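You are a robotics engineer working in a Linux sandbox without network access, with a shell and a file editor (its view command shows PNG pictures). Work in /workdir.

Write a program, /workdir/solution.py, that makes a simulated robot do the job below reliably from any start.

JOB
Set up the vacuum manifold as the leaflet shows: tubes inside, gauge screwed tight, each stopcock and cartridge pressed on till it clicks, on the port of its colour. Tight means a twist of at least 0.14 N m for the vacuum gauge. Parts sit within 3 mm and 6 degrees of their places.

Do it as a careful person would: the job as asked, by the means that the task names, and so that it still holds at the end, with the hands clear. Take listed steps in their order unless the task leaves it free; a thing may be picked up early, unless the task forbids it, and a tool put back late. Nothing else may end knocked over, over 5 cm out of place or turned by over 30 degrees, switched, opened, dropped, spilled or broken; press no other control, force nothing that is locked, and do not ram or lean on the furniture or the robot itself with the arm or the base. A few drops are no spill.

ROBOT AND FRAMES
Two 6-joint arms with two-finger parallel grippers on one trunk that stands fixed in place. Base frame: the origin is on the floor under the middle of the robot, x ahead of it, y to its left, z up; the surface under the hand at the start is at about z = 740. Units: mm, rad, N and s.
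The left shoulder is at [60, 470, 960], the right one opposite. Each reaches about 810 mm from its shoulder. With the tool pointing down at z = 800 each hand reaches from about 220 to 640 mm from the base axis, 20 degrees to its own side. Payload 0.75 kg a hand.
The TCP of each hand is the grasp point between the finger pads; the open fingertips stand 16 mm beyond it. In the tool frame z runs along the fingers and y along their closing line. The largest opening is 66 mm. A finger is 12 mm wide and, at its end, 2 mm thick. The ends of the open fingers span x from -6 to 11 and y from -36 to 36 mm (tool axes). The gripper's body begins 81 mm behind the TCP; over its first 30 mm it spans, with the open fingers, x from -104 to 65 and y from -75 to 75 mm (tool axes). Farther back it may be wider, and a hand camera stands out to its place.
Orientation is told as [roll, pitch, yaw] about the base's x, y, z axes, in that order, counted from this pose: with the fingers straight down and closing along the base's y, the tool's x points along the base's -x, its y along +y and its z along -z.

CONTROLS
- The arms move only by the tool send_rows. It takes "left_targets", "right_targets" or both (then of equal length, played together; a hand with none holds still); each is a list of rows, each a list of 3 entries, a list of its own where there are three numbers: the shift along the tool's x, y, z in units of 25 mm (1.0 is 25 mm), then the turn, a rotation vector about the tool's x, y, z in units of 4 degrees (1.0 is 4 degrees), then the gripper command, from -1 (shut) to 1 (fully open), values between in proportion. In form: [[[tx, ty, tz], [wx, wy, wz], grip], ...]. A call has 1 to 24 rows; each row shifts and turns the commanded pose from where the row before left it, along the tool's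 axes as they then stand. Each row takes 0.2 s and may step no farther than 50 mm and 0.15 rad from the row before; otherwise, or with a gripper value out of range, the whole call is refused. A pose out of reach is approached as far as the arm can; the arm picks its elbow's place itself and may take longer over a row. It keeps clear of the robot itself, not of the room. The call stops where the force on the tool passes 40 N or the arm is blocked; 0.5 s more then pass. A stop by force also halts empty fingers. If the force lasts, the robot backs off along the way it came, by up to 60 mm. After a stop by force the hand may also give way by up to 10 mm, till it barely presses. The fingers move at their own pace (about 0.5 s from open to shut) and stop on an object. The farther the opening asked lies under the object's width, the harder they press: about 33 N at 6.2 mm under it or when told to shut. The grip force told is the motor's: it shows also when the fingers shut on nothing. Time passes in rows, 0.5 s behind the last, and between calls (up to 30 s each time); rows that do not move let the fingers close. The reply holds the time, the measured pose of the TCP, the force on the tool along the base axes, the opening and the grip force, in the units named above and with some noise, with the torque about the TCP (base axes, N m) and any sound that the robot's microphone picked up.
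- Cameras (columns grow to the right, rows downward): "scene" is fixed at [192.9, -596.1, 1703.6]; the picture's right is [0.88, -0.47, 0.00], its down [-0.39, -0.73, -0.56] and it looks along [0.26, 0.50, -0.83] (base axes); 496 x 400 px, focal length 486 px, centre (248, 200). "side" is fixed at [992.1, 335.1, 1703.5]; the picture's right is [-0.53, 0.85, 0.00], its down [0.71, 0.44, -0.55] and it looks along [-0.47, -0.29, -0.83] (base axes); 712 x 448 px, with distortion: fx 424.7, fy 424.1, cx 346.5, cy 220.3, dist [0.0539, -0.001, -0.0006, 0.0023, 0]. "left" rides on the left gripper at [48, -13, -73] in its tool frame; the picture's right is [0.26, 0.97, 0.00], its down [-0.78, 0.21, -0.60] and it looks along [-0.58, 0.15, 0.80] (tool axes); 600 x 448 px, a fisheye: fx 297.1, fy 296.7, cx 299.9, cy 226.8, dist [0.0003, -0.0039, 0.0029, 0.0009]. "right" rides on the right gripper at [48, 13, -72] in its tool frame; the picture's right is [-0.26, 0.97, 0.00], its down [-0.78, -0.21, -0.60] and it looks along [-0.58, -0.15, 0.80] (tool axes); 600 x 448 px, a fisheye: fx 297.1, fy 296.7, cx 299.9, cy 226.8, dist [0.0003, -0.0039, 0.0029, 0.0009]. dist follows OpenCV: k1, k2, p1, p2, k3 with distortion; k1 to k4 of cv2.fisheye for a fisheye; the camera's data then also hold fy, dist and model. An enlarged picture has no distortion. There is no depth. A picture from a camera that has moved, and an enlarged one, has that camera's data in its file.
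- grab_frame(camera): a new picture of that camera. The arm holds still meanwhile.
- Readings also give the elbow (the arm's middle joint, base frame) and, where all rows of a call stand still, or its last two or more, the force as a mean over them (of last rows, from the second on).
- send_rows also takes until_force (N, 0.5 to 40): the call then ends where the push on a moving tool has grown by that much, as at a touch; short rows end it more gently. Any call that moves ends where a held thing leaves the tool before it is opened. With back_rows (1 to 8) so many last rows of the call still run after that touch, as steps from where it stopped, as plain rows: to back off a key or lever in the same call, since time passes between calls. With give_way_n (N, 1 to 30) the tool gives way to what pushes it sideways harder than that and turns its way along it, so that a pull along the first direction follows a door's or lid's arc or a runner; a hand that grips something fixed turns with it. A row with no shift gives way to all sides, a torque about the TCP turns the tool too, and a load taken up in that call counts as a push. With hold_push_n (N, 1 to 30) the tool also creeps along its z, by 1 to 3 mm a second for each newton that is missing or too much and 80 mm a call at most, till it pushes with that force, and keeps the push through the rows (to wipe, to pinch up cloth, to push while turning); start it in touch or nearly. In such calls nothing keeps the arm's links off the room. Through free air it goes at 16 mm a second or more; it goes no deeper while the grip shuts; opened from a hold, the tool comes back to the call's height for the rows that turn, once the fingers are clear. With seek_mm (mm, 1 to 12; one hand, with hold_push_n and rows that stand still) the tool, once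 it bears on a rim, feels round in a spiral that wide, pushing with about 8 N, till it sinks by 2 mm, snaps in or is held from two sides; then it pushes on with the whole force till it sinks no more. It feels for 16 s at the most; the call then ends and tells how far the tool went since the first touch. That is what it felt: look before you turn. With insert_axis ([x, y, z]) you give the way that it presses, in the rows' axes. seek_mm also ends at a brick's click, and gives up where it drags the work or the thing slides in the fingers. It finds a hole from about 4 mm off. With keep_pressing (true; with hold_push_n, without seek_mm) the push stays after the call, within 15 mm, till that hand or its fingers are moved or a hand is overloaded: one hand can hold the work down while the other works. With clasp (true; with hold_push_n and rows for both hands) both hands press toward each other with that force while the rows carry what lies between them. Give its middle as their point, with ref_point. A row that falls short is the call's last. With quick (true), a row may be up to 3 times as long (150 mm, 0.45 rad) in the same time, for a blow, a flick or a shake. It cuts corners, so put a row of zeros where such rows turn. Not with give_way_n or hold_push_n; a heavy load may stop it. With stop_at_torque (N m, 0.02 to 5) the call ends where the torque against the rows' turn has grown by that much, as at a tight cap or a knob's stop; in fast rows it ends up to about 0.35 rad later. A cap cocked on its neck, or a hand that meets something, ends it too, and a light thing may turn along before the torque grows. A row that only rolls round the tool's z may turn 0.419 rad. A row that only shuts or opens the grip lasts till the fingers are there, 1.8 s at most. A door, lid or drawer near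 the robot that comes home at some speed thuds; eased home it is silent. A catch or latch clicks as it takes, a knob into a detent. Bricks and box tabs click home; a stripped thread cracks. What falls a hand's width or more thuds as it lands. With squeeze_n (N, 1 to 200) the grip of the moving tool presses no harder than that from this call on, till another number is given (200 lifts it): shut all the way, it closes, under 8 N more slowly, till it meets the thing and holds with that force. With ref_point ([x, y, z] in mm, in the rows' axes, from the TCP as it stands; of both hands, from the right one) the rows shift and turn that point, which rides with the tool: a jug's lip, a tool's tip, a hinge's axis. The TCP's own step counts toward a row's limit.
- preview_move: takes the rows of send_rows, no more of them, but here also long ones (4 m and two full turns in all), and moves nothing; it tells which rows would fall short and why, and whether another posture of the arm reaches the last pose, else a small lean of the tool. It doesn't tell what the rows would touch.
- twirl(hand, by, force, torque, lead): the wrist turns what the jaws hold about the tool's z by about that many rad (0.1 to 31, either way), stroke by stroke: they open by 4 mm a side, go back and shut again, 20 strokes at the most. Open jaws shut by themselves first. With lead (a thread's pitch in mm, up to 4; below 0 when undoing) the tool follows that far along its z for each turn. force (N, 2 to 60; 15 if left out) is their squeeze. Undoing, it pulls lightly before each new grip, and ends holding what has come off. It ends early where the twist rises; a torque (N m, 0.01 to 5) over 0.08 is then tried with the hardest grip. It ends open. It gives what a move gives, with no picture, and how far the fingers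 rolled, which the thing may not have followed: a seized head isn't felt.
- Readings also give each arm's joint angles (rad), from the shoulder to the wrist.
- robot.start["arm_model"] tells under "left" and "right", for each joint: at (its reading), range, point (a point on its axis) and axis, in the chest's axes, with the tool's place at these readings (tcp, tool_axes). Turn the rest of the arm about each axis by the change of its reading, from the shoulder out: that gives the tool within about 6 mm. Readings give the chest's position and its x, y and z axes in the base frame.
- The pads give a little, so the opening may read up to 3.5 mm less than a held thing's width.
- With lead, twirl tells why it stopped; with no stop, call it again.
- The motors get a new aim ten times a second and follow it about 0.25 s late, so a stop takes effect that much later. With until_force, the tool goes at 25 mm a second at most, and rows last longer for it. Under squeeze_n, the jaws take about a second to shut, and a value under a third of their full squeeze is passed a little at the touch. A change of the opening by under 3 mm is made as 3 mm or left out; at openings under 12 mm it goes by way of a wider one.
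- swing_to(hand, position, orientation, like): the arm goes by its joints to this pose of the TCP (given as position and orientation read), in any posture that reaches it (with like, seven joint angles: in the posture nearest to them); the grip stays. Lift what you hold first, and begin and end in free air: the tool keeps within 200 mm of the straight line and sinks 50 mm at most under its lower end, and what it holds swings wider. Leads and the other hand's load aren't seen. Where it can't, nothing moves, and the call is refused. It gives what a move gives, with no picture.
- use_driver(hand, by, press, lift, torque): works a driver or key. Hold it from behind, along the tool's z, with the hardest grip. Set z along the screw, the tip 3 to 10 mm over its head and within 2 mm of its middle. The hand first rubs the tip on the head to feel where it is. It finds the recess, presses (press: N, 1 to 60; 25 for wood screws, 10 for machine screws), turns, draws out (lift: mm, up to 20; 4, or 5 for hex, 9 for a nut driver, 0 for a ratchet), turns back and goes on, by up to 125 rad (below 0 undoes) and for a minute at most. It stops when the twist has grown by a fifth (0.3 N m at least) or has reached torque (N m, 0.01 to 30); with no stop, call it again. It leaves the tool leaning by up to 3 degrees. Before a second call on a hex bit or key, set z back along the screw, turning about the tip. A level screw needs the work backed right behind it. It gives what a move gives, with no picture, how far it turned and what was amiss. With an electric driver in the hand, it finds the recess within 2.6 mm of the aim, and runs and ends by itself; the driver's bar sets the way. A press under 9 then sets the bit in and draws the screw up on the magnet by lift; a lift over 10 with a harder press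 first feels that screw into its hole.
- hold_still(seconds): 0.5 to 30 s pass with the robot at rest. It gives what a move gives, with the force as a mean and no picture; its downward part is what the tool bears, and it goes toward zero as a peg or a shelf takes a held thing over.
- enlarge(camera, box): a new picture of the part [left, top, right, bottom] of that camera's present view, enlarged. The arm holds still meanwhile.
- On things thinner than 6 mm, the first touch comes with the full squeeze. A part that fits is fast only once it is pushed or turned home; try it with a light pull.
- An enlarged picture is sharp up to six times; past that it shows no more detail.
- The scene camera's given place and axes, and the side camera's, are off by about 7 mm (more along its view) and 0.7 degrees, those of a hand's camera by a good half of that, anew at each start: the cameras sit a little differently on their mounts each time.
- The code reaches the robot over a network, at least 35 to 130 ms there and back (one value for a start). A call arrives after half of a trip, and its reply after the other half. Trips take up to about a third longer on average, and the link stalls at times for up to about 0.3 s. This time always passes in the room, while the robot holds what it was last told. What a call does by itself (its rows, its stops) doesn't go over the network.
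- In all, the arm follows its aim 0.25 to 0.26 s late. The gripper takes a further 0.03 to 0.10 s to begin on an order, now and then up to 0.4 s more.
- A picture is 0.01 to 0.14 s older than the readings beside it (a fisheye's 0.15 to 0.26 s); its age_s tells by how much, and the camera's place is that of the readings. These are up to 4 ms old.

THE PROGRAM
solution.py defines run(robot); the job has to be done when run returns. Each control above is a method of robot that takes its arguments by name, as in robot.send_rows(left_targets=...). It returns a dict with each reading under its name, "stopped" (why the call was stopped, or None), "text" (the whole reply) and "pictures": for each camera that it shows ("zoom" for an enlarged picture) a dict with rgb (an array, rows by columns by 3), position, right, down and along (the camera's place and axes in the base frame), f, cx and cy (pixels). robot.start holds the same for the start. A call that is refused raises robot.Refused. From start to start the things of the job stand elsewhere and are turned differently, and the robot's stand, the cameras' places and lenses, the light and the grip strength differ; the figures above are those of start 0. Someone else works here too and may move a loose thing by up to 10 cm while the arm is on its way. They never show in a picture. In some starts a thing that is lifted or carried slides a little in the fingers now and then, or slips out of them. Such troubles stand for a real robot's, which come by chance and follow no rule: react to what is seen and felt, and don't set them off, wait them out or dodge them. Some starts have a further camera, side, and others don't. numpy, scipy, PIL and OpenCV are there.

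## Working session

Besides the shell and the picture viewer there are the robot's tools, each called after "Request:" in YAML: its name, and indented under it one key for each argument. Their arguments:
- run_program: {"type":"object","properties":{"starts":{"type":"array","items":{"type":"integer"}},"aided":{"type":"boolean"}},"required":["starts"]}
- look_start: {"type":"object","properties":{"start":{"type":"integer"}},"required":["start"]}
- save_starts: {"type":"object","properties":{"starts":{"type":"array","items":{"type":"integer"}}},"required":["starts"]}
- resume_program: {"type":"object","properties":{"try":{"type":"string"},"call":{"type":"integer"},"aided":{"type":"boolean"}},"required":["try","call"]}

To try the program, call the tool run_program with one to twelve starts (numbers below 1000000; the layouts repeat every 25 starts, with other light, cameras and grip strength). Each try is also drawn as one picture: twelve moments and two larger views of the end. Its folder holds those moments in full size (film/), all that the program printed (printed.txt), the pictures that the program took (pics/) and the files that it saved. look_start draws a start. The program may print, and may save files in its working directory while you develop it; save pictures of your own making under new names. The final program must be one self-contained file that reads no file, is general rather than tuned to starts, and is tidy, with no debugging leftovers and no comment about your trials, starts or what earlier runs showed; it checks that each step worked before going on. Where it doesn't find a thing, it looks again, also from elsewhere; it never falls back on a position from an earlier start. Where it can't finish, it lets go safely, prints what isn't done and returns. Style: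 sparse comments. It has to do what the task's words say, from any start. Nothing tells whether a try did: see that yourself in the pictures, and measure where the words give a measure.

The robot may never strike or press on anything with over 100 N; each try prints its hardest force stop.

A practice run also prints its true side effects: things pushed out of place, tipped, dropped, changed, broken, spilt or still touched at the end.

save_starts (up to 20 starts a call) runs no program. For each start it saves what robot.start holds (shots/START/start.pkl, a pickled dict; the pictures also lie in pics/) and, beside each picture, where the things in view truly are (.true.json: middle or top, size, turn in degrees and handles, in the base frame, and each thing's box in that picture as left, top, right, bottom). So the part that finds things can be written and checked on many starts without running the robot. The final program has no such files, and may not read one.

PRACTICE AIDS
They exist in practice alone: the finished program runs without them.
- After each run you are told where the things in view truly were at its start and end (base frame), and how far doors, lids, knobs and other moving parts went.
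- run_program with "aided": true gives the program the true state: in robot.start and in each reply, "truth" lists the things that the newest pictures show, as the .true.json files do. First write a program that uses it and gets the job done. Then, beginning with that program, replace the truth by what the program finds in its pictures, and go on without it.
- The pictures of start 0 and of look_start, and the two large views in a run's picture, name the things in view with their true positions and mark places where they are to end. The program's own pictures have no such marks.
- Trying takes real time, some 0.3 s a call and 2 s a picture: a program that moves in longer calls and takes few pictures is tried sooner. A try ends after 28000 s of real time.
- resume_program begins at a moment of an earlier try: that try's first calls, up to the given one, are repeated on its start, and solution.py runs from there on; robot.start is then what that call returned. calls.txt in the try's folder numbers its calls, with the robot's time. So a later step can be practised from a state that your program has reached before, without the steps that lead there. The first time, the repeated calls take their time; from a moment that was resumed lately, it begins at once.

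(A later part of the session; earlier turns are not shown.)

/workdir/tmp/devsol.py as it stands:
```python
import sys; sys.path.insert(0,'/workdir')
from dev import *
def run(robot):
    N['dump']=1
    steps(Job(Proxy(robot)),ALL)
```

View /workdir/tmp/a.png

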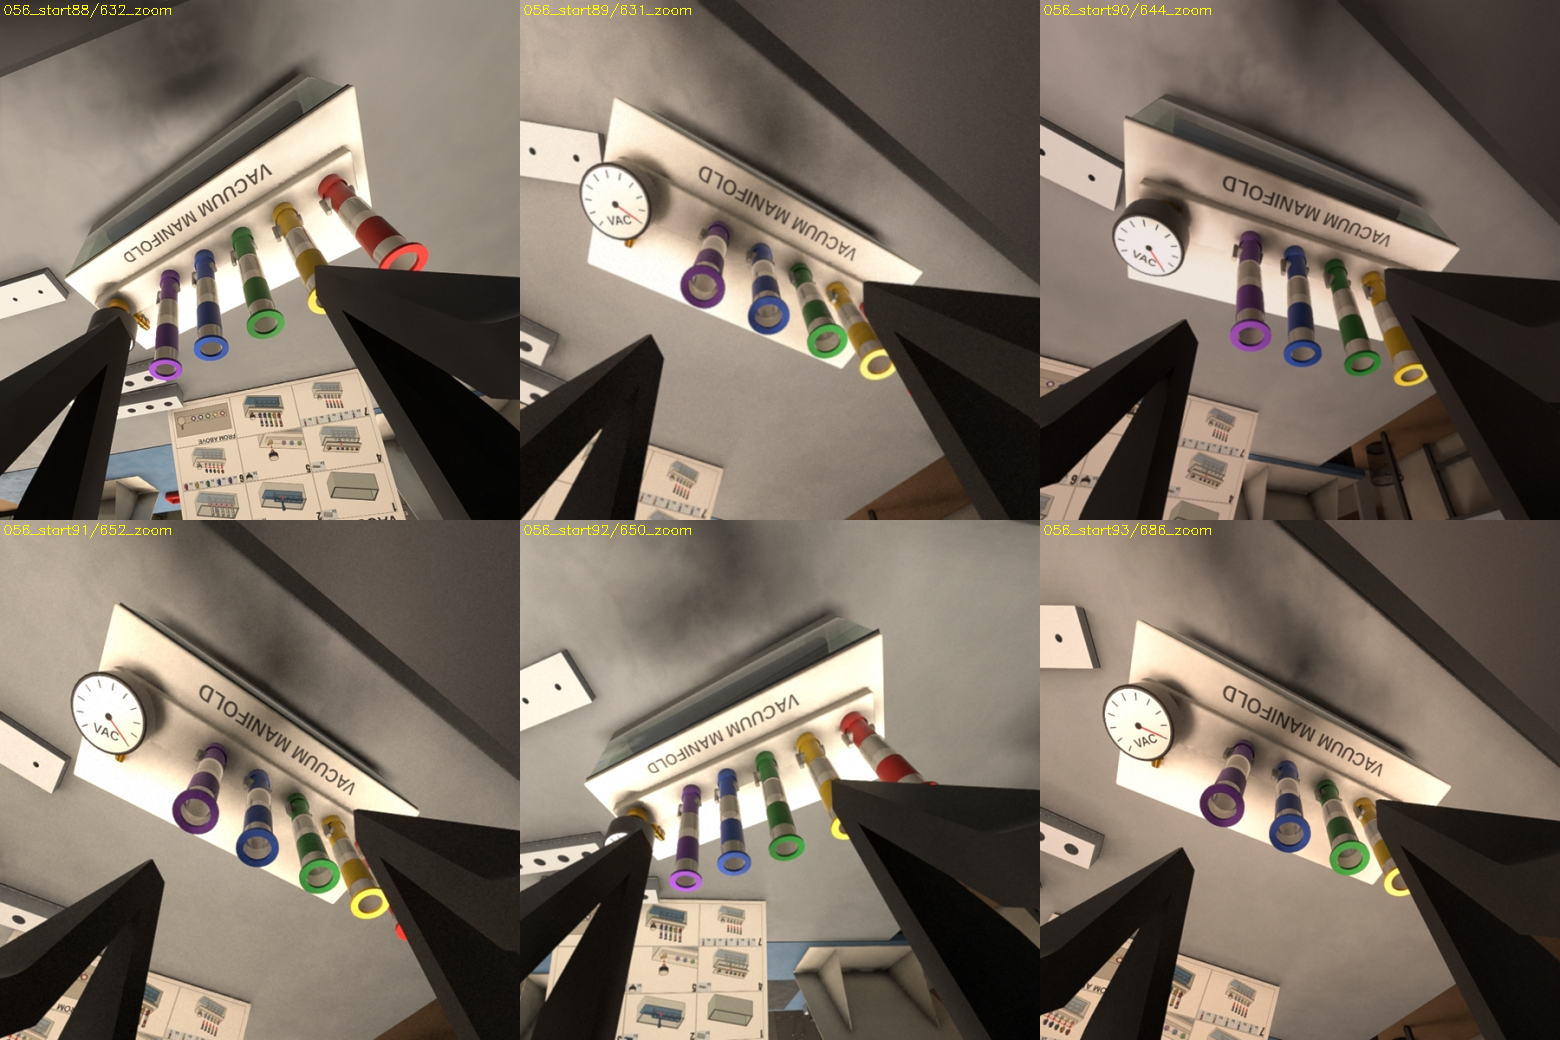

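View /workdir/tmp/b.png

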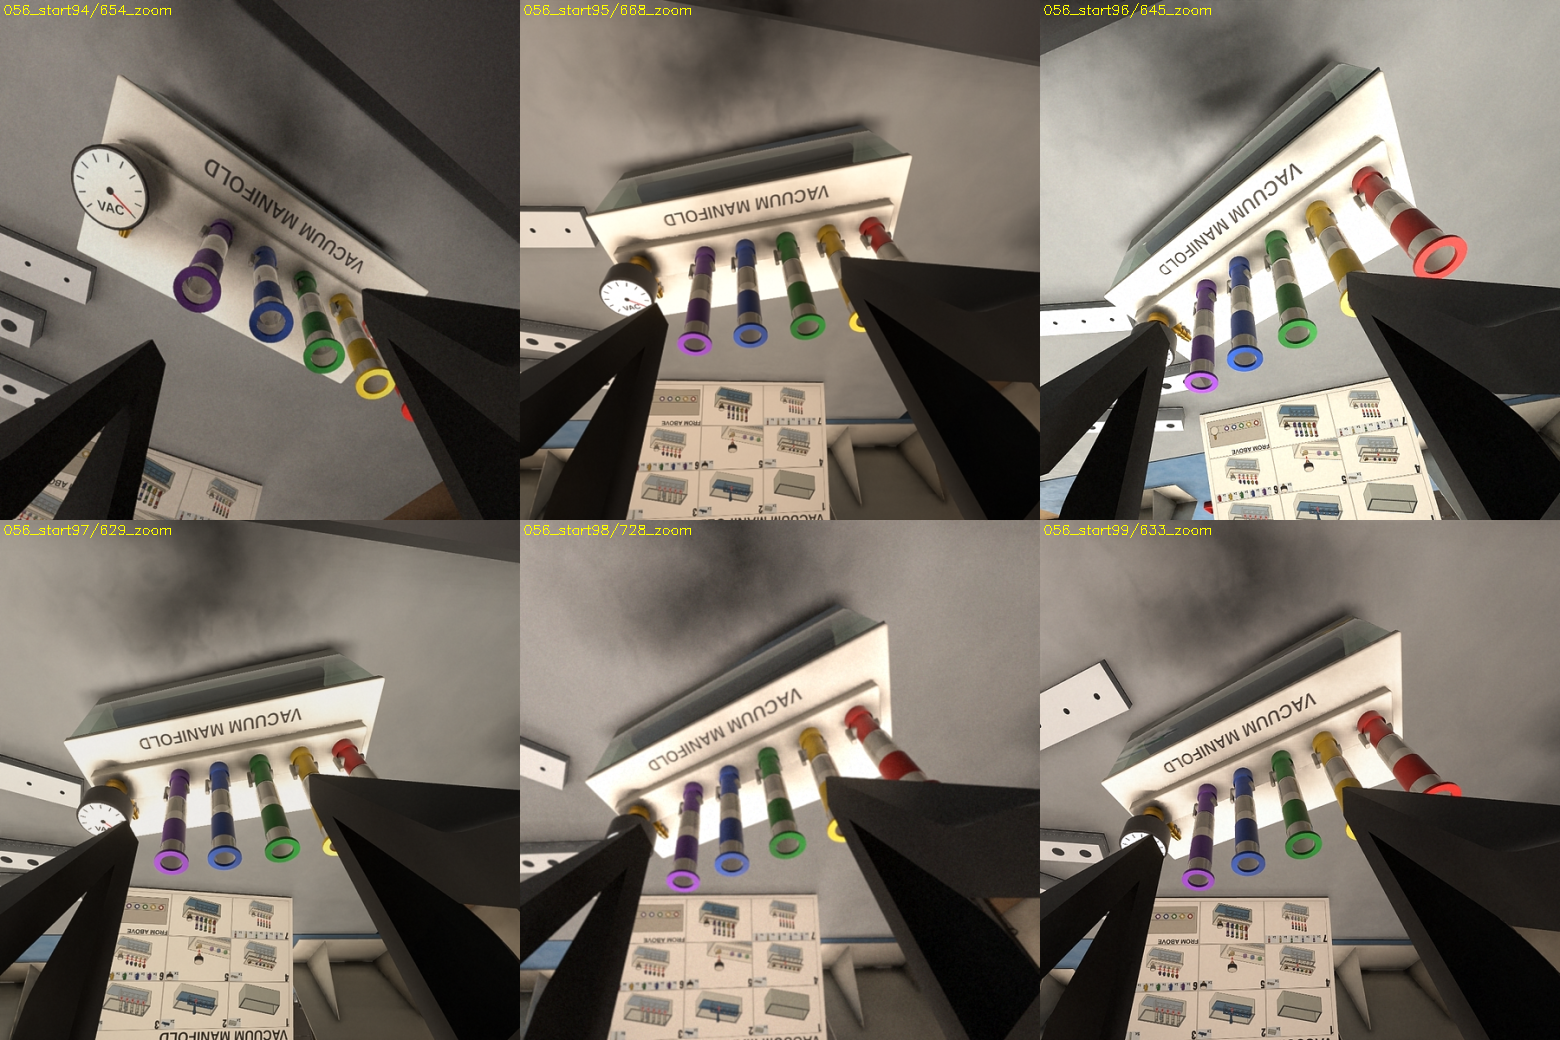

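View /workdir/runs/056_start99/film.png

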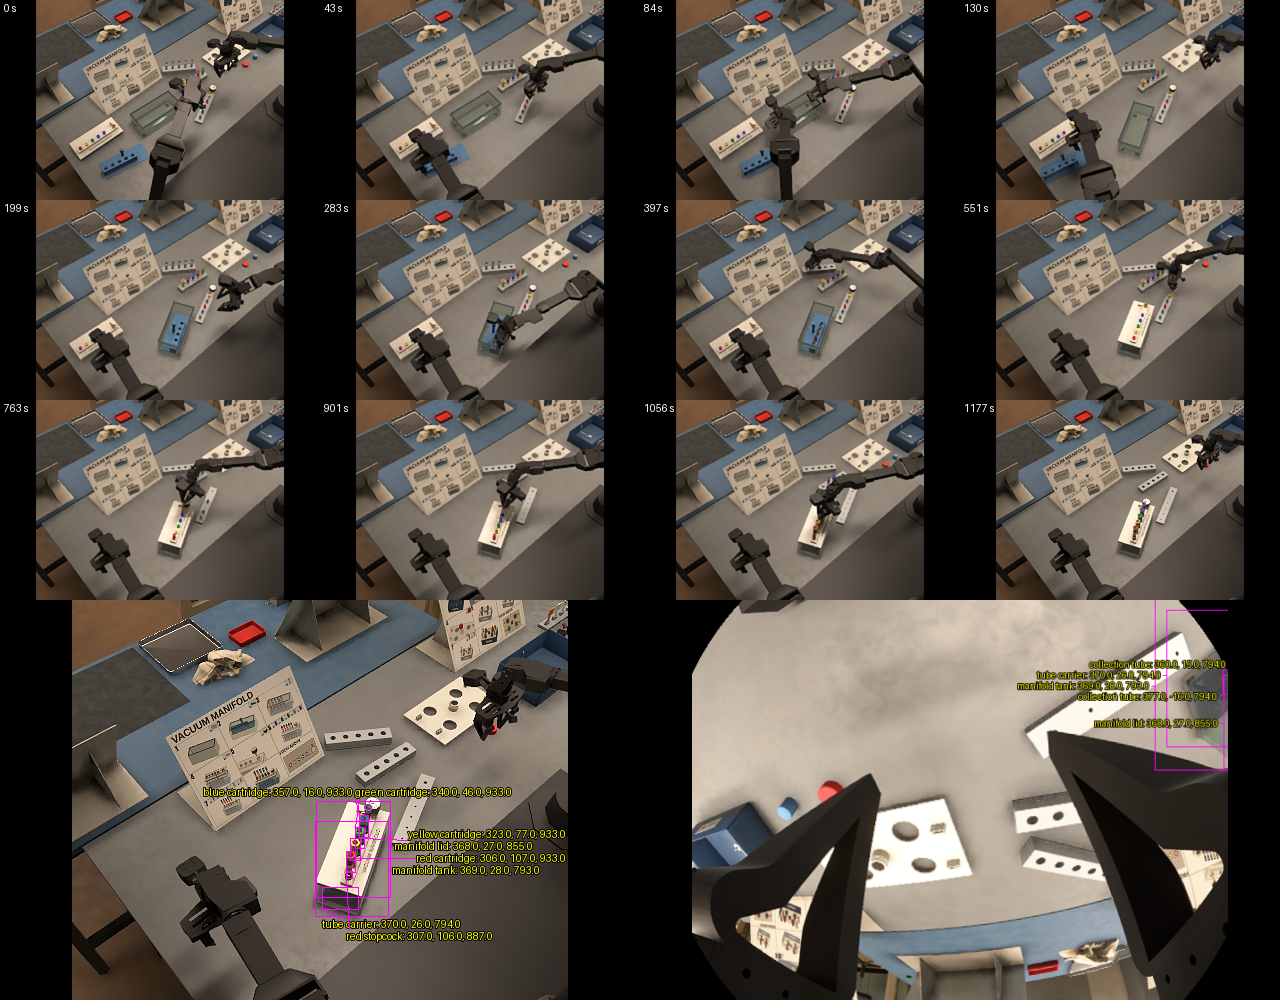

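```bash
cd /workdir; cp solution.py tmp/final_056.py; md5sum solution.py core.py runs/056_start99/solution.py; cp tmp/devsol.py solution.py; sed -i "s/N\['dump'\]=1/N['dump']=0/" solution.py; rm -rf runs/05[35]*/pics runs/0[0-4]*/pk
```

```text
1a9c0ff1402373ffe1a869c756f9be2a  solution.py
1a9c0ff1402373ffe1a869c756f9be2a  core.py
1a9c0ff1402373ffe1a869c756f9be2a  runs/056_start99/solution.py
```

Request:
run_program:
  starts: [125,126,127,128,129,130,131,132,133,134,135,136]
  aided: true

```text
start 125: the program ran to its end; ended at 1230 s after 606 calls; force stops 0; side effects: none; picture: runs/057_start125/film.png
truly, at the start (base frame, mm): manifold tank middle [463.0, 67.0, 793.0], turned -68.0 degrees; tube carrier middle [404.0, 356.0, 786.0], turned -118.0 degrees; manifold lid middle [621.0, 362.0, 763.0], turned -88.0 degrees; collection tube middle [682.0, -258.0, 787.0], turned -104.0 degrees; collection tube middle [672.0, -297.0, 787.0], turned -104.0 degrees; collection tube middle [663.0, -336.0, 787.0], turned -104.0 degrees; collection tube middle [653.0, -375.0, 787.0], turned -104.0 degrees; collection tube middle [643.0, -414.0, 787.0], turned -104.0 degrees; red stopcock middle [357.0, -212.0, 764.0], turned -98.0 degrees; red cartridge middle [558.0, -243.0, 782.0], turned -89.0 degrees; yellow stopcock middle [346.0, -292.0, 764.0], turned -98.0 degrees; yellow cartridge middle [556.0, -123.0, 782.0], turned -89.0 degrees; green stopcock middle [368.0, -133.0, 764.0], turned -98.0 degrees; green cartridge middle [558.0, -283.0, 782.0], turned -89.0 degrees; blue stopcock middle [362.0, -173.0, 764.0], turned -98.0 degrees; blue cartridge middle [557.0, -203.0, 782.0], turned -89.0 degrees
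truly, at the end (base frame, mm): manifold tank middle [347.0, 62.0, 793.0], turned -65.0 degrees; tube carrier middle [346.0, 61.0, 794.0], turned -65.0 degrees; manifold lid middle [346.0, 62.0, 855.0], turned -65.0 degrees; collection tube middle [350.0, 19.0, 794.0], turned 7.0 degrees; collection tube middle [290.0, 146.0, 794.0], turned -54.0 degrees; red stopcock middle [290.0, 145.0, 887.0], turned -65.0 degrees; red cartridge middle [290.0, 147.0, 933.0], turned -115.0 degrees; yellow stopcock middle [305.0, 113.0, 887.0], turned -66.0 degrees; yellow cartridge middle [304.0, 115.0, 933.0], turned -115.0 degrees; green stopcock middle [320.0, 82.0, 887.0], turned -66.0 degrees; green cartridge middle [319.0, 83.0, 933.0], turned -102.0 degrees; blue stopcock middle [335.0, 50.0, 887.0], turned -66.0 degrees; blue cartridge middle [334.0, 51.0, 933.0], turned -54.0 degrees; purple stopcock middle [350.0, 18.0, 887.0], turned -65.0 degrees; purple cartridge middle [349.0, 20.0, 933.0], turned -43.0 degrees; vacuum gauge middle [374.0, -35.0, 891.0], turned 84.0 degrees
JUDGE OK worst 2.1 mm 1 deg yaws [0.0, -1.0, -1.0, -1.0, 0.0] calls 606

start 126: the program ran to its end; ended at 1202 s after 608 calls; force stops 0; side effects: none; picture: runs/057_start126/film.png
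truly, at the start (base frame, mm): manifold tank middle [452.0, 61.0, 793.0], turned -76.0 degrees; tube carrier middle [382.0, 381.0, 786.0], turned -72.0 degrees; manifold lid middle [626.0, 384.0, 763.0], turned -88.0 degrees; collection tube middle [651.0, -254.0, 787.0], turned -80.0 degrees; collection tube middle [658.0, -294.0, 787.0], turned -80.0 degrees; collection tube middle [664.0, -333.0, 787.0], turned -80.0 degrees; collection tube middle [671.0, -372.0, 787.0], turned -80.0 degrees; collection tube middle [678.0, -412.0, 787.0], turned -80.0 degrees; red stopcock middle [339.0, -247.0, 764.0], turned -73.0 degrees; red cartridge middle [578.0, -275.0, 782.0], turned -86.0 degrees; yellow stopcock middle [363.0, -323.0, 764.0], turned -73.0 degrees; yellow cartridge middle [569.0, -155.0, 782.0], turned -86.0 degrees; green stopcock middle [315.0, -171.0, 764.0], turned -73.0 degrees; green cartridge middle [581.0, -315.0, 782.0], turned -86.0 degrees; blue stopcock middle [327.0, -209.0, 764.0], turned -73.0 degrees; blue cartridge middle [575.0, -235.0, 782.0], turned -86.0 degrees
truly, at the end (base frame, mm): manifold tank middle [333.0, 23.0, 793.0], turned -75.0 degrees; tube carrier middle [335.0, 24.0, 794.0], turned -75.0 degrees; manifold lid middle [333.0, 22.0, 855.0], turned -75.0 degrees; collection tube middle [294.0, 117.0, 794.0], turned 5.0 degrees; red stopcock middle [292.0, 113.0, 887.0], turned -75.0 degrees; red cartridge middle [292.0, 115.0, 933.0], turned -115.0 degrees; yellow stopcock middle [301.0, 79.0, 887.0], turned -76.0 degrees; yellow cartridge middle [301.0, 81.0, 933.0], turned -102.0 degrees; green stopcock middle [311.0, 45.0, 887.0], turned -75.0 degrees; green cartridge middle [310.0, 47.0, 933.0], turned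 -64.0 degrees; blue stopcock middle [320.0, 12.0, 887.0], turned -75.0 degrees; blue cartridge middle [320.0, 13.0, 933.0], turned -64.0 degrees; purple stopcock middle [329.0, -22.0, 887.0], turned -75.0 degrees; purple cartridge middle [329.0, -21.0, 933.0], turned -36.0 degrees; vacuum gauge middle [345.0, -78.0, 891.0], turned 116.0 degrees; valve holder middle [346.0, -276.0, 748.0], turned -73.0 degrees
JUDGE OK worst 2.8 mm 1 deg yaws [0.0, -1.0, 0.0, 0.0, 0.0] calls 608

start 127: the program ran to its end; ended at 1250 s after 609 calls; force stops 0; side effects: none; picture: runs/057_start127/film.png
truly, at the start (base frame, mm): manifold tank middle [473.0, 26.0, 793.0], turned -81.0 degrees; tube carrier middle [389.0, 352.0, 786.0], turned -68.0 degrees; manifold lid middle [635.0, 360.0, 763.0], turned -90.0 degrees; collection tube middle [690.0, -227.0, 787.0], turned -101.0 degrees; collection tube middle [682.0, -266.0, 787.0], turned -101.0 degrees; collection tube middle [674.0, -306.0, 787.0], turned -101.0 degrees; collection tube middle [666.0, -345.0, 787.0], turned -101.0 degrees; collection tube middle [658.0, -384.0, 787.0], turned -101.0 degrees; red stopcock middle [396.0, -243.0, 764.0], turned -79.0 degrees; red cartridge middle [575.0, -374.0, 782.0], turned -85.0 degrees; yellow stopcock middle [411.0, -321.0, 764.0], turned -79.0 degrees; yellow cartridge middle [566.0, -255.0, 782.0], turned -85.0 degrees; green stopcock middle [381.0, -164.0, 764.0], turned -79.0 degrees; green cartridge middle [579.0, -414.0, 782.0], turned -85.0 degrees; blue stopcock middle [388.0, -204.0, 764.0], turned -79.0 degrees; blue cartridge middle [572.0, -334.0, 782.0], turned -85.0 degrees
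truly, at the end (base frame, mm): manifold tank middle [336.0, 21.0, 793.0], turned -74.0 degrees; tube carrier middle [337.0, 21.0, 794.0], turned -74.0 degrees; manifold lid middle [335.0, 21.0, 855.0], turned -74.0 degrees; collection tube middle [295.0, 113.0, 794.0], turned 37.0 degrees; red stopcock middle [294.0, 112.0, 887.0], turned -75.0 degrees; red cartridge middle [293.0, 114.0, 933.0], turned -111.0 degrees; yellow stopcock middle [303.0, 78.0, 887.0], turned -76.0 degrees; yellow cartridge middle [303.0, 80.0, 933.0], turned 3.0 degrees; green stopcock middle [313.0, 45.0, 887.0], turned -75.0 degrees; green cartridge middle [312.0, 46.0, 933.0], turned 4.0 degrees; blue stopcock middle [322.0, 11.0, 887.0], turned -75.0 degrees; blue cartridge middle [322.0, 13.0, 933.0], turned -64.0 degrees; purple stopcock middle [331.0, -23.0, 887.0], turned -75.0 degrees; purple cartridge middle [331.0, -21.0, 933.0], turned -13.0 degrees; vacuum gauge middle [347.0, -79.0, 891.0], turned 119.0 degrees; valve holder middle [400.0, -272.0, 748.0], turned -79.0 degrees
JUDGE OK worst 2.3 mm 2 deg yaws [-1.0, -2.0, -1.0, -1.0, -1.0] calls 609

start 128: the program ran to its end; ended at 1208 s after 592 calls; force stops 0; side effects: none; picture: runs/057_start128/film.png
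truly, at the start (base frame, mm): manifold tank middle [525.0, 33.0, 793.0], turned -71.0 degrees; tube carrier middle [401.0, 353.0, 786.0], turned -109.0 degrees; manifold lid middle [626.0, 368.0, 763.0], turned -92.0 degrees; collection tube middle [674.0, -257.0, 787.0], turned -95.0 degrees; collection tube middle [670.0, -297.0, 787.0], turned -95.0 degrees; collection tube middle [666.0, -337.0, 787.0], turned -95.0 degrees; collection tube middle [663.0, -376.0, 787.0], turned -95.0 degrees; collection tube middle [659.0, -416.0, 787.0], turned -95.0 degrees; red stopcock middle [341.0, -257.0, 764.0], turned -58.0 degrees; red cartridge middle [567.0, -380.0, 782.0], turned -89.0 degrees; yellow stopcock middle [383.0, -325.0, 764.0], turned -58.0 degrees; yellow cartridge middle [566.0, -260.0, 782.0], turned -89.0 degrees; green stopcock middle [299.0, -189.0, 764.0], turned -58.0 degrees; green cartridge middle [568.0, -420.0, 782.0], turned -89.0 degrees; blue stopcock middle [320.0, -223.0, 764.0], turned -58.0 degrees; blue cartridge middle [567.0, -340.0, 782.0], turned -89.0 degrees
truly, at the end (base frame, mm): manifold tank middle [351.0, 18.0, 793.0], turned -71.0 degrees; tube carrier middle [351.0, 18.0, 794.0], turned -71.0 degrees; manifold lid middle [352.0, 18.0, 855.0], turned -71.0 degrees; collection tube middle [304.0, 108.0, 794.0], turned -10.0 degrees; red stopcock middle [306.0, 106.0, 887.0], turned -72.0 degrees; red cartridge middle [305.0, 108.0, 933.0], turned -111.0 degrees; yellow stopcock middle [317.0, 73.0, 887.0], turned -73.0 degrees; yellow cartridge middle [316.0, 74.0, 933.0], turned 7.0 degrees; green stopcock middle [328.0, 40.0, 887.0], turned -72.0 degrees; green cartridge middle [328.0, 41.0, 933.0], turned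 -1.0 degrees; blue stopcock middle [340.0, 7.0, 887.0], turned -72.0 degrees; blue cartridge middle [339.0, 8.0, 933.0], turned -61.0 degrees; purple stopcock middle [351.0, -27.0, 887.0], turned -72.0 degrees; purple cartridge middle [350.0, -25.0, 933.0], turned -22.0 degrees; vacuum gauge middle [370.0, -82.0, 891.0], turned 130.0 degrees; valve holder middle [355.0, -284.0, 748.0], turned -58.0 degrees
JUDGE OK worst 1.2 mm 2 deg yaws [-1.0, -2.0, -1.0, -1.0, -1.0] calls 592

start 129: the program ran to its end; ended at 1262 s after 636 calls; force stops 0; side effects: none; picture: runs/057_start129/film.png
truly, at the start (base frame, mm): manifold tank middle [470.0, 56.0, 793.0], turned -76.0 degrees; tube carrier middle [424.0, 378.0, 786.0], turned -103.0 degrees; manifold lid middle [619.0, 350.0, 763.0], turned -88.0 degrees; collection tube middle [633.0, -251.0, 787.0], turned -88.0 degrees; collection tube middle [634.0, -291.0, 787.0], turned -88.0 degrees; collection tube middle [636.0, -331.0, 787.0], turned -88.0 degrees; collection tube middle [637.0, -371.0, 787.0], turned -88.0 degrees; collection tube middle [638.0, -411.0, 787.0], turned -88.0 degrees; red stopcock middle [347.0, -275.0, 764.0], turned -102.0 degrees; red cartridge middle [548.0, -361.0, 782.0], turned -89.0 degrees; yellow stopcock middle [330.0, -353.0, 764.0], turned -102.0 degrees; yellow cartridge middle [545.0, -241.0, 782.0], turned -89.0 degrees; green stopcock middle [364.0, -197.0, 764.0], turned -102.0 degrees; green cartridge middle [549.0, -401.0, 782.0], turned -89.0 degrees; blue stopcock middle [355.0, -236.0, 764.0], turned -102.0 degrees; blue cartridge middle [547.0, -321.0, 782.0], turned -89.0 degrees
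truly, at the end (base frame, mm): manifold tank middle [337.0, 23.0, 793.0], turned -75.0 degrees; tube carrier middle [337.0, 23.0, 794.0], turned -75.0 degrees; manifold lid middle [335.0, 23.0, 855.0], turned -75.0 degrees; collection tube middle [332.0, -20.0, 794.0], turned 0.0 degrees; collection tube middle [314.0, 48.0, 794.0], turned -105.0 degrees; collection tube middle [305.0, 82.0, 794.0], turned 30.0 degrees; collection tube middle [295.0, 116.0, 794.0], turned -14.0 degrees; red stopcock middle [295.0, 113.0, 887.0], turned -75.0 degrees; red cartridge middle [294.0, 115.0, 933.0], turned -115.0 degrees; yellow stopcock middle [304.0, 80.0, 887.0], turned -75.0 degrees; yellow cartridge middle [304.0, 81.0, 933.0], turned 4.0 degrees; green stopcock middle [313.0, 46.0, 887.0], turned -74.0 degrees; green cartridge middle [313.0, 47.0, 933.0], turned -64.0 degrees; blue stopcock middle [323.0, 12.0, 887.0], turned -75.0 degrees; blue cartridge middle [322.0, 14.0, 933.0], turned -75.0 degrees; purple stopcock middle [332.0, -22.0, 887.0], turned -75.0 degrees
JUDGE ('BAD', 2, ['vacuum gauge unseen', 'purple cartridge unseen']) worst 2.8 mm 1 deg yaws [0.0, 0.0, 1.0, 0.0, 0.0] calls 636

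start 130: the program ran to its end; ended at 1227 s after 618 calls; force stops 0; side effects: none; picture: runs/057_start130/film.png
truly, at the start (base frame, mm): manifold tank middle [485.0, 64.0, 793.0], turned -88.0 degrees; tube carrier middle [430.0, 339.0, 786.0], turned -67.0 degrees; manifold lid middle [627.0, 363.0, 763.0], turned -91.0 degrees; collection tube middle [687.0, -268.0, 787.0], turned -107.0 degrees; collection tube middle [675.0, -306.0, 787.0], turned -107.0 degrees; collection tube middle [663.0, -344.0, 787.0], turned -107.0 degrees; collection tube middle [651.0, -382.0, 787.0], turned -107.0 degrees; collection tube middle [640.0, -420.0, 787.0], turned -107.0 degrees; red stopcock middle [426.0, -266.0, 764.0], turned -111.0 degrees; red cartridge middle [548.0, -380.0, 782.0], turned -93.0 degrees; yellow stopcock middle [397.0, -341.0, 764.0], turned -111.0 degrees; yellow cartridge middle [554.0, -260.0, 782.0], turned -93.0 degrees; green stopcock middle [455.0, -191.0, 764.0], turned -111.0 degrees; green cartridge middle [546.0, -420.0, 782.0], turned -93.0 degrees; blue stopcock middle [440.0, -229.0, 764.0], turned -111.0 degrees; blue cartridge middle [550.0, -340.0, 782.0], turned -93.0 degrees
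truly, at the end (base frame, mm): manifold tank middle [318.0, 8.0, 793.0], turned -90.0 degrees; tube carrier middle [318.0, 9.0, 794.0], turned -90.0 degrees; manifold lid middle [318.0, 9.0, 855.0], turned -89.0 degrees; collection tube middle [302.0, 109.0, 794.0], turned 19.0 degrees; red stopcock middle [302.0, 107.0, 887.0], turned -90.0 degrees; red cartridge middle [302.0, 109.0, 933.0], turned -110.0 degrees; yellow stopcock middle [302.0, 72.0, 887.0], turned -90.0 degrees; yellow cartridge middle [302.0, 74.0, 933.0], turned -98.0 degrees; green stopcock middle [302.0, 37.0, 887.0], turned -90.0 degrees; green cartridge middle [302.0, 40.0, 933.0], turned -1.0 degrees; blue stopcock middle [303.0, 2.0, 887.0], turned -89.0 degrees; blue cartridge middle [303.0, 4.0, 933.0], turned -81.0 degrees; purple stopcock middle [303.0, -33.0, 887.0], turned -90.0 degrees; purple cartridge middle [303.0, -31.0, 933.0], turned -19.0 degrees; vacuum gauge middle [304.0, -91.0, 891.0], turned 78.0 degrees; valve holder middle [414.0, -295.0, 748.0], turned -111.0 degrees
JUDGE OK worst 2.3 mm 2 deg yaws [0.0, 0.0, 0.0, 1.0, 0.0] calls 618

start 131: the program ran to its end; ended at 1177 s after 581 calls; force stops 0; side effects: none; picture: runs/057_start131/film.png
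truly, at the start (base frame, mm): manifold tank middle [513.0, 50.0, 793.0], turned -95.0 degrees; tube carrier middle [493.0, 382.0, 786.0], turned -92.0 degrees; manifold lid middle [626.0, 377.0, 763.0], turned -92.0 degrees; collection tube middle [632.0, -212.0, 787.0], turned -84.0 degrees; collection tube middle [636.0, -252.0, 787.0], turned -84.0 degrees; collection tube middle [640.0, -292.0, 787.0], turned -84.0 degrees; collection tube middle [644.0, -332.0, 787.0], turned -84.0 degrees; collection tube middle [648.0, -371.0, 787.0], turned -84.0 degrees; red stopcock middle [367.0, -256.0, 764.0], turned -109.0 degrees; red cartridge middle [562.0, -323.0, 782.0], turned -87.0 degrees; yellow stopcock middle [340.0, -332.0, 764.0], turned -109.0 degrees; yellow cartridge middle [557.0, -203.0, 782.0], turned -87.0 degrees; green stopcock middle [393.0, -181.0, 764.0], turned -109.0 degrees; green cartridge middle [564.0, -363.0, 782.0], turned -87.0 degrees; blue stopcock middle [380.0, -218.0, 764.0], turned -109.0 degrees; blue cartridge middle [560.0, -283.0, 782.0], turned -87.0 degrees
truly, at the end (base frame, mm): manifold tank middle [297.0, 11.0, 793.0], turned -89.0 degrees; tube carrier middle [297.0, 10.0, 794.0], turned -89.0 degrees; manifold lid middle [298.0, 10.0, 855.0], turned -89.0 degrees; collection tube middle [283.0, 40.0, 794.0], turned -14.0 degrees; collection tube middle [282.0, 111.0, 794.0], turned -10.0 degrees; red stopcock middle [282.0, 108.0, 887.0], turned -90.0 degrees; red cartridge middle [282.0, 110.0, 933.0], turned -110.0 degrees; yellow stopcock middle [283.0, 73.0, 887.0], turned -89.0 degrees; yellow cartridge middle [283.0, 75.0, 933.0], turned -97.0 degrees; green stopcock middle [283.0, 38.0, 887.0], turned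 -89.0 degrees; green cartridge middle [283.0, 40.0, 933.0], turned 1.0 degrees; blue stopcock middle [283.0, 3.0, 887.0], turned -89.0 degrees; blue cartridge middle [284.0, 5.0, 933.0], turned -70.0 degrees; purple stopcock middle [284.0, -32.0, 887.0], turned -89.0 degrees; purple cartridge middle [284.0, -30.0, 933.0], turned -41.0 degrees; vacuum gauge middle [284.0, -90.0, 891.0], turned 84.0 degrees
JUDGE OK worst 2.3 mm 2 deg yaws [-1.0, 0.0, 0.0, 0.0, 0.0] calls 581

start 132: the program ran to its end; ended at 1244 s after 602 calls; force stops 0; side effects: none; picture: runs/057_start132/film.png
truly, at the start (base frame, mm): manifold tank middle [456.0, 4.0, 793.0], turned -95.0 degrees; tube carrier middle [379.0, 297.0, 786.0], turned -68.0 degrees; manifold lid middle [635.0, 360.0, 763.0], turned -90.0 degrees; collection tube middle [650.0, -185.0, 787.0], turned -88.0 degrees; collection tube middle [651.0, -225.0, 787.0], turned -88.0 degrees; collection tube middle [653.0, -265.0, 787.0], turned -88.0 degrees; collection tube middle [654.0, -305.0, 787.0], turned -88.0 degrees; collection tube middle [655.0, -345.0, 787.0], turned -88.0 degrees; red stopcock middle [374.0, -249.0, 764.0], turned -64.0 degrees; red cartridge middle [562.0, -377.0, 782.0], turned -95.0 degrees; yellow stopcock middle [409.0, -321.0, 764.0], turned -64.0 degrees; yellow cartridge middle [574.0, -258.0, 782.0], turned -95.0 degrees; green stopcock middle [338.0, -178.0, 764.0], turned -64.0 degrees; green cartridge middle [559.0, -417.0, 782.0], turned -95.0 degrees; blue stopcock middle [356.0, -213.0, 764.0], turned -64.0 degrees; blue cartridge middle [566.0, -337.0, 782.0], turned -95.0 degrees
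truly, at the end (base frame, mm): manifold tank middle [311.0, 18.0, 793.0], turned -80.0 degrees; tube carrier middle [311.0, 18.0, 794.0], turned -80.0 degrees; manifold lid middle [310.0, 18.0, 855.0], turned -80.0 degrees; collection tube middle [278.0, 114.0, 794.0], turned 31.0 degrees; red stopcock middle [278.0, 112.0, 887.0], turned -80.0 degrees; red cartridge middle [277.0, 114.0, 933.0], turned -92.0 degrees; yellow stopcock middle [284.0, 78.0, 887.0], turned -81.0 degrees; yellow cartridge middle [284.0, 80.0, 933.0], turned -95.0 degrees; green stopcock middle [290.0, 43.0, 887.0], turned -81.0 degrees; green cartridge middle [290.0, 45.0, 933.0], turned -59.0 degrees; blue stopcock middle [296.0, 9.0, 887.0], turned -80.0 degrees; blue cartridge middle [296.0, 11.0, 933.0], turned -69.0 degrees; purple stopcock middle [302.0, -25.0, 887.0], turned -81.0 degrees; purple cartridge middle [302.0, -23.0, 933.0], turned -41.0 degrees; vacuum gauge middle [313.0, -83.0, 891.0], turned 122.0 degrees; valve holder middle [387.0, -276.0, 748.0], turned -64.0 degrees
JUDGE OK worst 1.9 mm 1 deg yaws [0.0, -1.0, -1.0, 0.0, -1.0] calls 602

start 133: the program ran to its end; ended at 1204 s after 605 calls; force stops 0; side effects: none; picture: runs/057_start133/film.png
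truly, at the start (base frame, mm): manifold tank middle [509.0, 68.0, 793.0], turned -61.0 degrees; tube carrier middle [480.0, 378.0, 786.0], turned -87.0 degrees; manifold lid middle [626.0, 365.0, 763.0], turned -91.0 degrees; collection tube middle [662.0, -187.0, 787.0], turned -94.0 degrees; collection tube middle [659.0, -227.0, 787.0], turned -94.0 degrees; collection tube middle [656.0, -267.0, 787.0], turned -94.0 degrees; collection tube middle [653.0, -307.0, 787.0], turned -94.0 degrees; collection tube middle [650.0, -347.0, 787.0], turned -94.0 degrees; red stopcock middle [424.0, -201.0, 764.0], turned -96.0 degrees; red cartridge middle [573.0, -328.0, 782.0], turned -81.0 degrees; yellow stopcock middle [416.0, -281.0, 764.0], turned -96.0 degrees; yellow cartridge middle [554.0, -209.0, 782.0], turned -81.0 degrees; green stopcock middle [433.0, -122.0, 764.0], turned -96.0 degrees; green cartridge middle [580.0, -367.0, 782.0], turned -81.0 degrees; blue stopcock middle [429.0, -162.0, 764.0], turned -96.0 degrees; blue cartridge middle [567.0, -288.0, 782.0], turned -81.0 degrees
truly, at the end (base frame, mm): manifold tank middle [318.0, 33.0, 793.0], turned -84.0 degrees; tube carrier middle [318.0, 33.0, 794.0], turned -84.0 degrees; manifold lid middle [317.0, 32.0, 855.0], turned -84.0 degrees; collection tube middle [293.0, 131.0, 794.0], turned -40.0 degrees; red stopcock middle [292.0, 129.0, 887.0], turned -84.0 degrees; red cartridge middle [292.0, 130.0, 933.0], turned -114.0 degrees; yellow stopcock middle [296.0, 94.0, 887.0], turned -85.0 degrees; yellow cartridge middle [296.0, 96.0, 933.0], turned 4.0 degrees; green stopcock middle [299.0, 59.0, 887.0], turned -84.0 degrees; green cartridge middle [299.0, 61.0, 933.0], turned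 -24.0 degrees; blue stopcock middle [303.0, 24.0, 887.0], turned -84.0 degrees; blue cartridge middle [303.0, 26.0, 933.0], turned -64.0 degrees; purple stopcock middle [306.0, -11.0, 887.0], turned -85.0 degrees; purple cartridge middle [306.0, -9.0, 933.0], turned -12.0 degrees; vacuum gauge middle [312.0, -69.0, 891.0], turned 84.0 degrees; valve holder middle [420.0, -231.0, 748.0], turned -96.0 degrees
JUDGE OK worst 1.8 mm 1 deg yaws [0.0, -1.0, 0.0, 0.0, -1.0] calls 605

start 134: the program ran to its end; ended at 1251 s after 604 calls; force stops 0; side effects: none; picture: runs/057_start134/film.png
truly, at the start (base frame, mm): manifold tank middle [497.0, 49.0, 793.0], turned -71.0 degrees; tube carrier middle [441.0, 332.0, 786.0], turned -88.0 degrees; manifold lid middle [621.0, 379.0, 763.0], turned -88.0 degrees; collection tube middle [682.0, -249.0, 787.0], turned -78.0 degrees; collection tube middle [690.0, -288.0, 787.0], turned -78.0 degrees; collection tube middle [699.0, -327.0, 787.0], turned -78.0 degrees; collection tube middle [707.0, -366.0, 787.0], turned -78.0 degrees; collection tube middle [716.0, -405.0, 787.0], turned -78.0 degrees; red stopcock middle [371.0, -274.0, 764.0], turned -69.0 degrees; red cartridge middle [593.0, -343.0, 782.0], turned -98.0 degrees; yellow stopcock middle [400.0, -348.0, 764.0], turned -69.0 degrees; yellow cartridge middle [609.0, -224.0, 782.0], turned -98.0 degrees; green stopcock middle [342.0, -199.0, 764.0], turned -69.0 degrees; green cartridge middle [588.0, -383.0, 782.0], turned -98.0 degrees; blue stopcock middle [357.0, -236.0, 764.0], turned -69.0 degrees; blue cartridge middle [598.0, -303.0, 782.0], turned -98.0 degrees
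truly, at the end (base frame, mm): manifold tank middle [335.0, 29.0, 793.0], turned -69.0 degrees; tube carrier middle [335.0, 29.0, 794.0], turned -69.0 degrees; manifold lid middle [335.0, 29.0, 855.0], turned -69.0 degrees; collection tube middle [286.0, 117.0, 794.0], turned 12.0 degrees; red stopcock middle [286.0, 115.0, 887.0], turned -70.0 degrees; red cartridge middle [285.0, 116.0, 933.0], turned -109.0 degrees; yellow stopcock middle [299.0, 82.0, 887.0], turned -71.0 degrees; yellow cartridge middle [298.0, 84.0, 933.0], turned -95.0 degrees; green stopcock middle [311.0, 49.0, 887.0], turned -70.0 degrees; green cartridge middle [311.0, 51.0, 933.0], turned -7.0 degrees; blue stopcock middle [324.0, 17.0, 887.0], turned -69.0 degrees; blue cartridge middle [323.0, 18.0, 933.0], turned -58.0 degrees; purple stopcock middle [336.0, -16.0, 887.0], turned -69.0 degrees; purple cartridge middle [336.0, -14.0, 933.0], turned -48.0 degrees; vacuum gauge middle [357.0, -70.0, 891.0], turned 125.0 degrees; valve holder middle [381.0, -303.0, 748.0], turned -69.0 degrees
JUDGE OK worst 1.9 mm 2 deg yaws [-1.0, -2.0, -1.0, 0.0, 0.0] calls 604

start 135: the program ran to its end; ended at 1188 s after 578 calls; force stops 0; side effects: none; picture: runs/057_start135/film.png
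truly, at the start (base frame, mm): manifold tank middle [538.0, 40.0, 793.0], turned -101.0 degrees; tube carrier middle [420.0, 361.0, 786.0], turned -109.0 degrees; manifold lid middle [621.0, 363.0, 763.0], turned -88.0 degrees; collection tube middle [651.0, -233.0, 787.0], turned -74.0 degrees; collection tube middle [662.0, -272.0, 787.0], turned -74.0 degrees; collection tube middle [673.0, -310.0, 787.0], turned -74.0 degrees; collection tube middle [684.0, -349.0, 787.0], turned -74.0 degrees; collection tube middle [694.0, -387.0, 787.0], turned -74.0 degrees; red stopcock middle [383.0, -255.0, 764.0], turned -87.0 degrees; red cartridge middle [581.0, -321.0, 782.0], turned -91.0 degrees; yellow stopcock middle [387.0, -335.0, 764.0], turned -87.0 degrees; yellow cartridge middle [584.0, -201.0, 782.0], turned -91.0 degrees; green stopcock middle [379.0, -176.0, 764.0], turned -87.0 degrees; green cartridge middle [580.0, -361.0, 782.0], turned -91.0 degrees; blue stopcock middle [381.0, -216.0, 764.0], turned -87.0 degrees; blue cartridge middle [582.0, -281.0, 782.0], turned -91.0 degrees
truly, at the end (base frame, mm): manifold tank middle [310.0, 8.0, 793.0], turned -90.0 degrees; tube carrier middle [310.0, 9.0, 794.0], turned -91.0 degrees; manifold lid middle [309.0, 8.0, 855.0], turned -90.0 degrees; collection tube middle [296.0, 74.0, 794.0], turned 30.0 degrees; collection tube middle [296.0, 109.0, 794.0], turned 20.0 degrees; red stopcock middle [295.0, 106.0, 887.0], turned -91.0 degrees; red cartridge middle [295.0, 108.0, 933.0], turned -111.0 degrees; yellow stopcock middle [295.0, 71.0, 887.0], turned -92.0 degrees; yellow cartridge middle [295.0, 73.0, 933.0], turned -100.0 degrees; green stopcock middle [294.0, 36.0, 887.0], turned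 -91.0 degrees; green cartridge middle [294.0, 38.0, 933.0], turned -31.0 degrees; blue stopcock middle [294.0, 1.0, 887.0], turned -92.0 degrees; blue cartridge middle [294.0, 3.0, 933.0], turned -46.0 degrees; purple stopcock middle [294.0, -34.0, 887.0], turned -91.0 degrees; purple cartridge middle [294.0, -32.0, 933.0], turned -50.0 degrees; vacuum gauge middle [294.0, -92.0, 891.0], turned 109.0 degrees
JUDGE OK worst 1.5 mm 2 deg yaws [-1.0, -2.0, -1.0, -2.0, -1.0] calls 578

start 136: the program ran to its end; ended at 286 s after 164 calls; force stops 0; side effects: none; picture: runs/057_start136/film.png
truly, at the start (base frame, mm): manifold tank middle [458.0, 19.0, 793.0], turned -92.0 degrees; tube carrier middle [450.0, 383.0, 786.0], turned -117.0 degrees; manifold lid middle [635.0, 360.0, 763.0], turned -90.0 degrees; collection tube middle [626.0, -219.0, 787.0], turned -87.0 degrees; collection tube middle [627.0, -259.0, 787.0], turned -87.0 degrees; collection tube middle [629.0, -299.0, 787.0], turned -87.0 degrees; collection tube middle [631.0, -339.0, 787.0], turned -87.0 degrees; collection tube middle [633.0, -379.0, 787.0], turned -87.0 degrees; red stopcock middle [419.0, -236.0, 764.0], turned -89.0 degrees; red cartridge middle [559.0, -293.0, 782.0], turned -87.0 degrees; yellow stopcock middle [420.0, -316.0, 764.0], turned -89.0 degrees; yellow cartridge middle [554.0, -173.0, 782.0], turned -87.0 degrees; green stopcock middle [418.0, -156.0, 764.0], turned -89.0 degrees; green cartridge middle [561.0, -333.0, 782.0], turned -87.0 degrees; blue stopcock middle [419.0, -196.0, 764.0], turned -89.0 degrees; blue cartridge middle [557.0, -253.0, 782.0], turned -87.0 degrees
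truly, at the end (base frame, mm): manifold tank middle [304.0, 7.0, 793.0], turned -90.0 degrees; tube carrier middle [451.0, 385.0, 786.0], turned -117.0 degrees; manifold lid middle [635.0, 360.0, 763.0], turned -90.0 degrees; collection tube middle [626.0, -219.0, 787.0], turned -87.0 degrees; collection tube middle [627.0, -259.0, 787.0], turned -87.0 degrees; collection tube middle [629.0, -299.0, 787.0], turned -87.0 degrees; collection tube middle [631.0, -339.0, 787.0], turned -87.0 degrees; collection tube middle [633.0, -379.0, 787.0], turned -87.0 degrees; red stopcock middle [419.0, -236.0, 764.0], turned -89.0 degrees; red cartridge middle [559.0, -293.0, 782.0], turned -87.0 degrees; yellow stopcock middle [420.0, -316.0, 764.0], turned -89.0 degrees; yellow cartridge middle [554.0, -173.0, 782.0], turned -87.0 degrees; green stopcock middle [418.0, -156.0, 764.0], turned -89.0 degrees; green cartridge middle [561.0, -333.0, 782.0], turned -87.0 degrees; blue stopcock middle [419.0, -196.0, 764.0], turned -89.0 degrees; blue cartridge middle [557.0, -253.0, 782.0], turned -87.0 degrees
Trying again: the left hand cannot reach [325.   4. 945.]
Trying again: the left hand cannot reach [325.   4. 945.]
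Trying again: the left hand cannot reach [325.   4. 945.]
Trying again: the left hand cannot reach [325.   4. 945.]
AT put_carrier 141         ~^^^^^^^^^^
  File "/workdir/core.py", line 968, in travel
    raise Failed(f'the {arm.side} hand cannot reach {goal[:3, 3].round()}')
core.Failed: the left hand cannot reach [325.   4. 945.]

JUDGE ('BAD', 18, ['tube carrier', 'manifold lid', 'vacuum gauge unseen', 'red stopcock', 'red cartridge']) worst 505.8 mm 27 deg yaws [1.0, 1.0, 1.0, 1.0] calls 164
```

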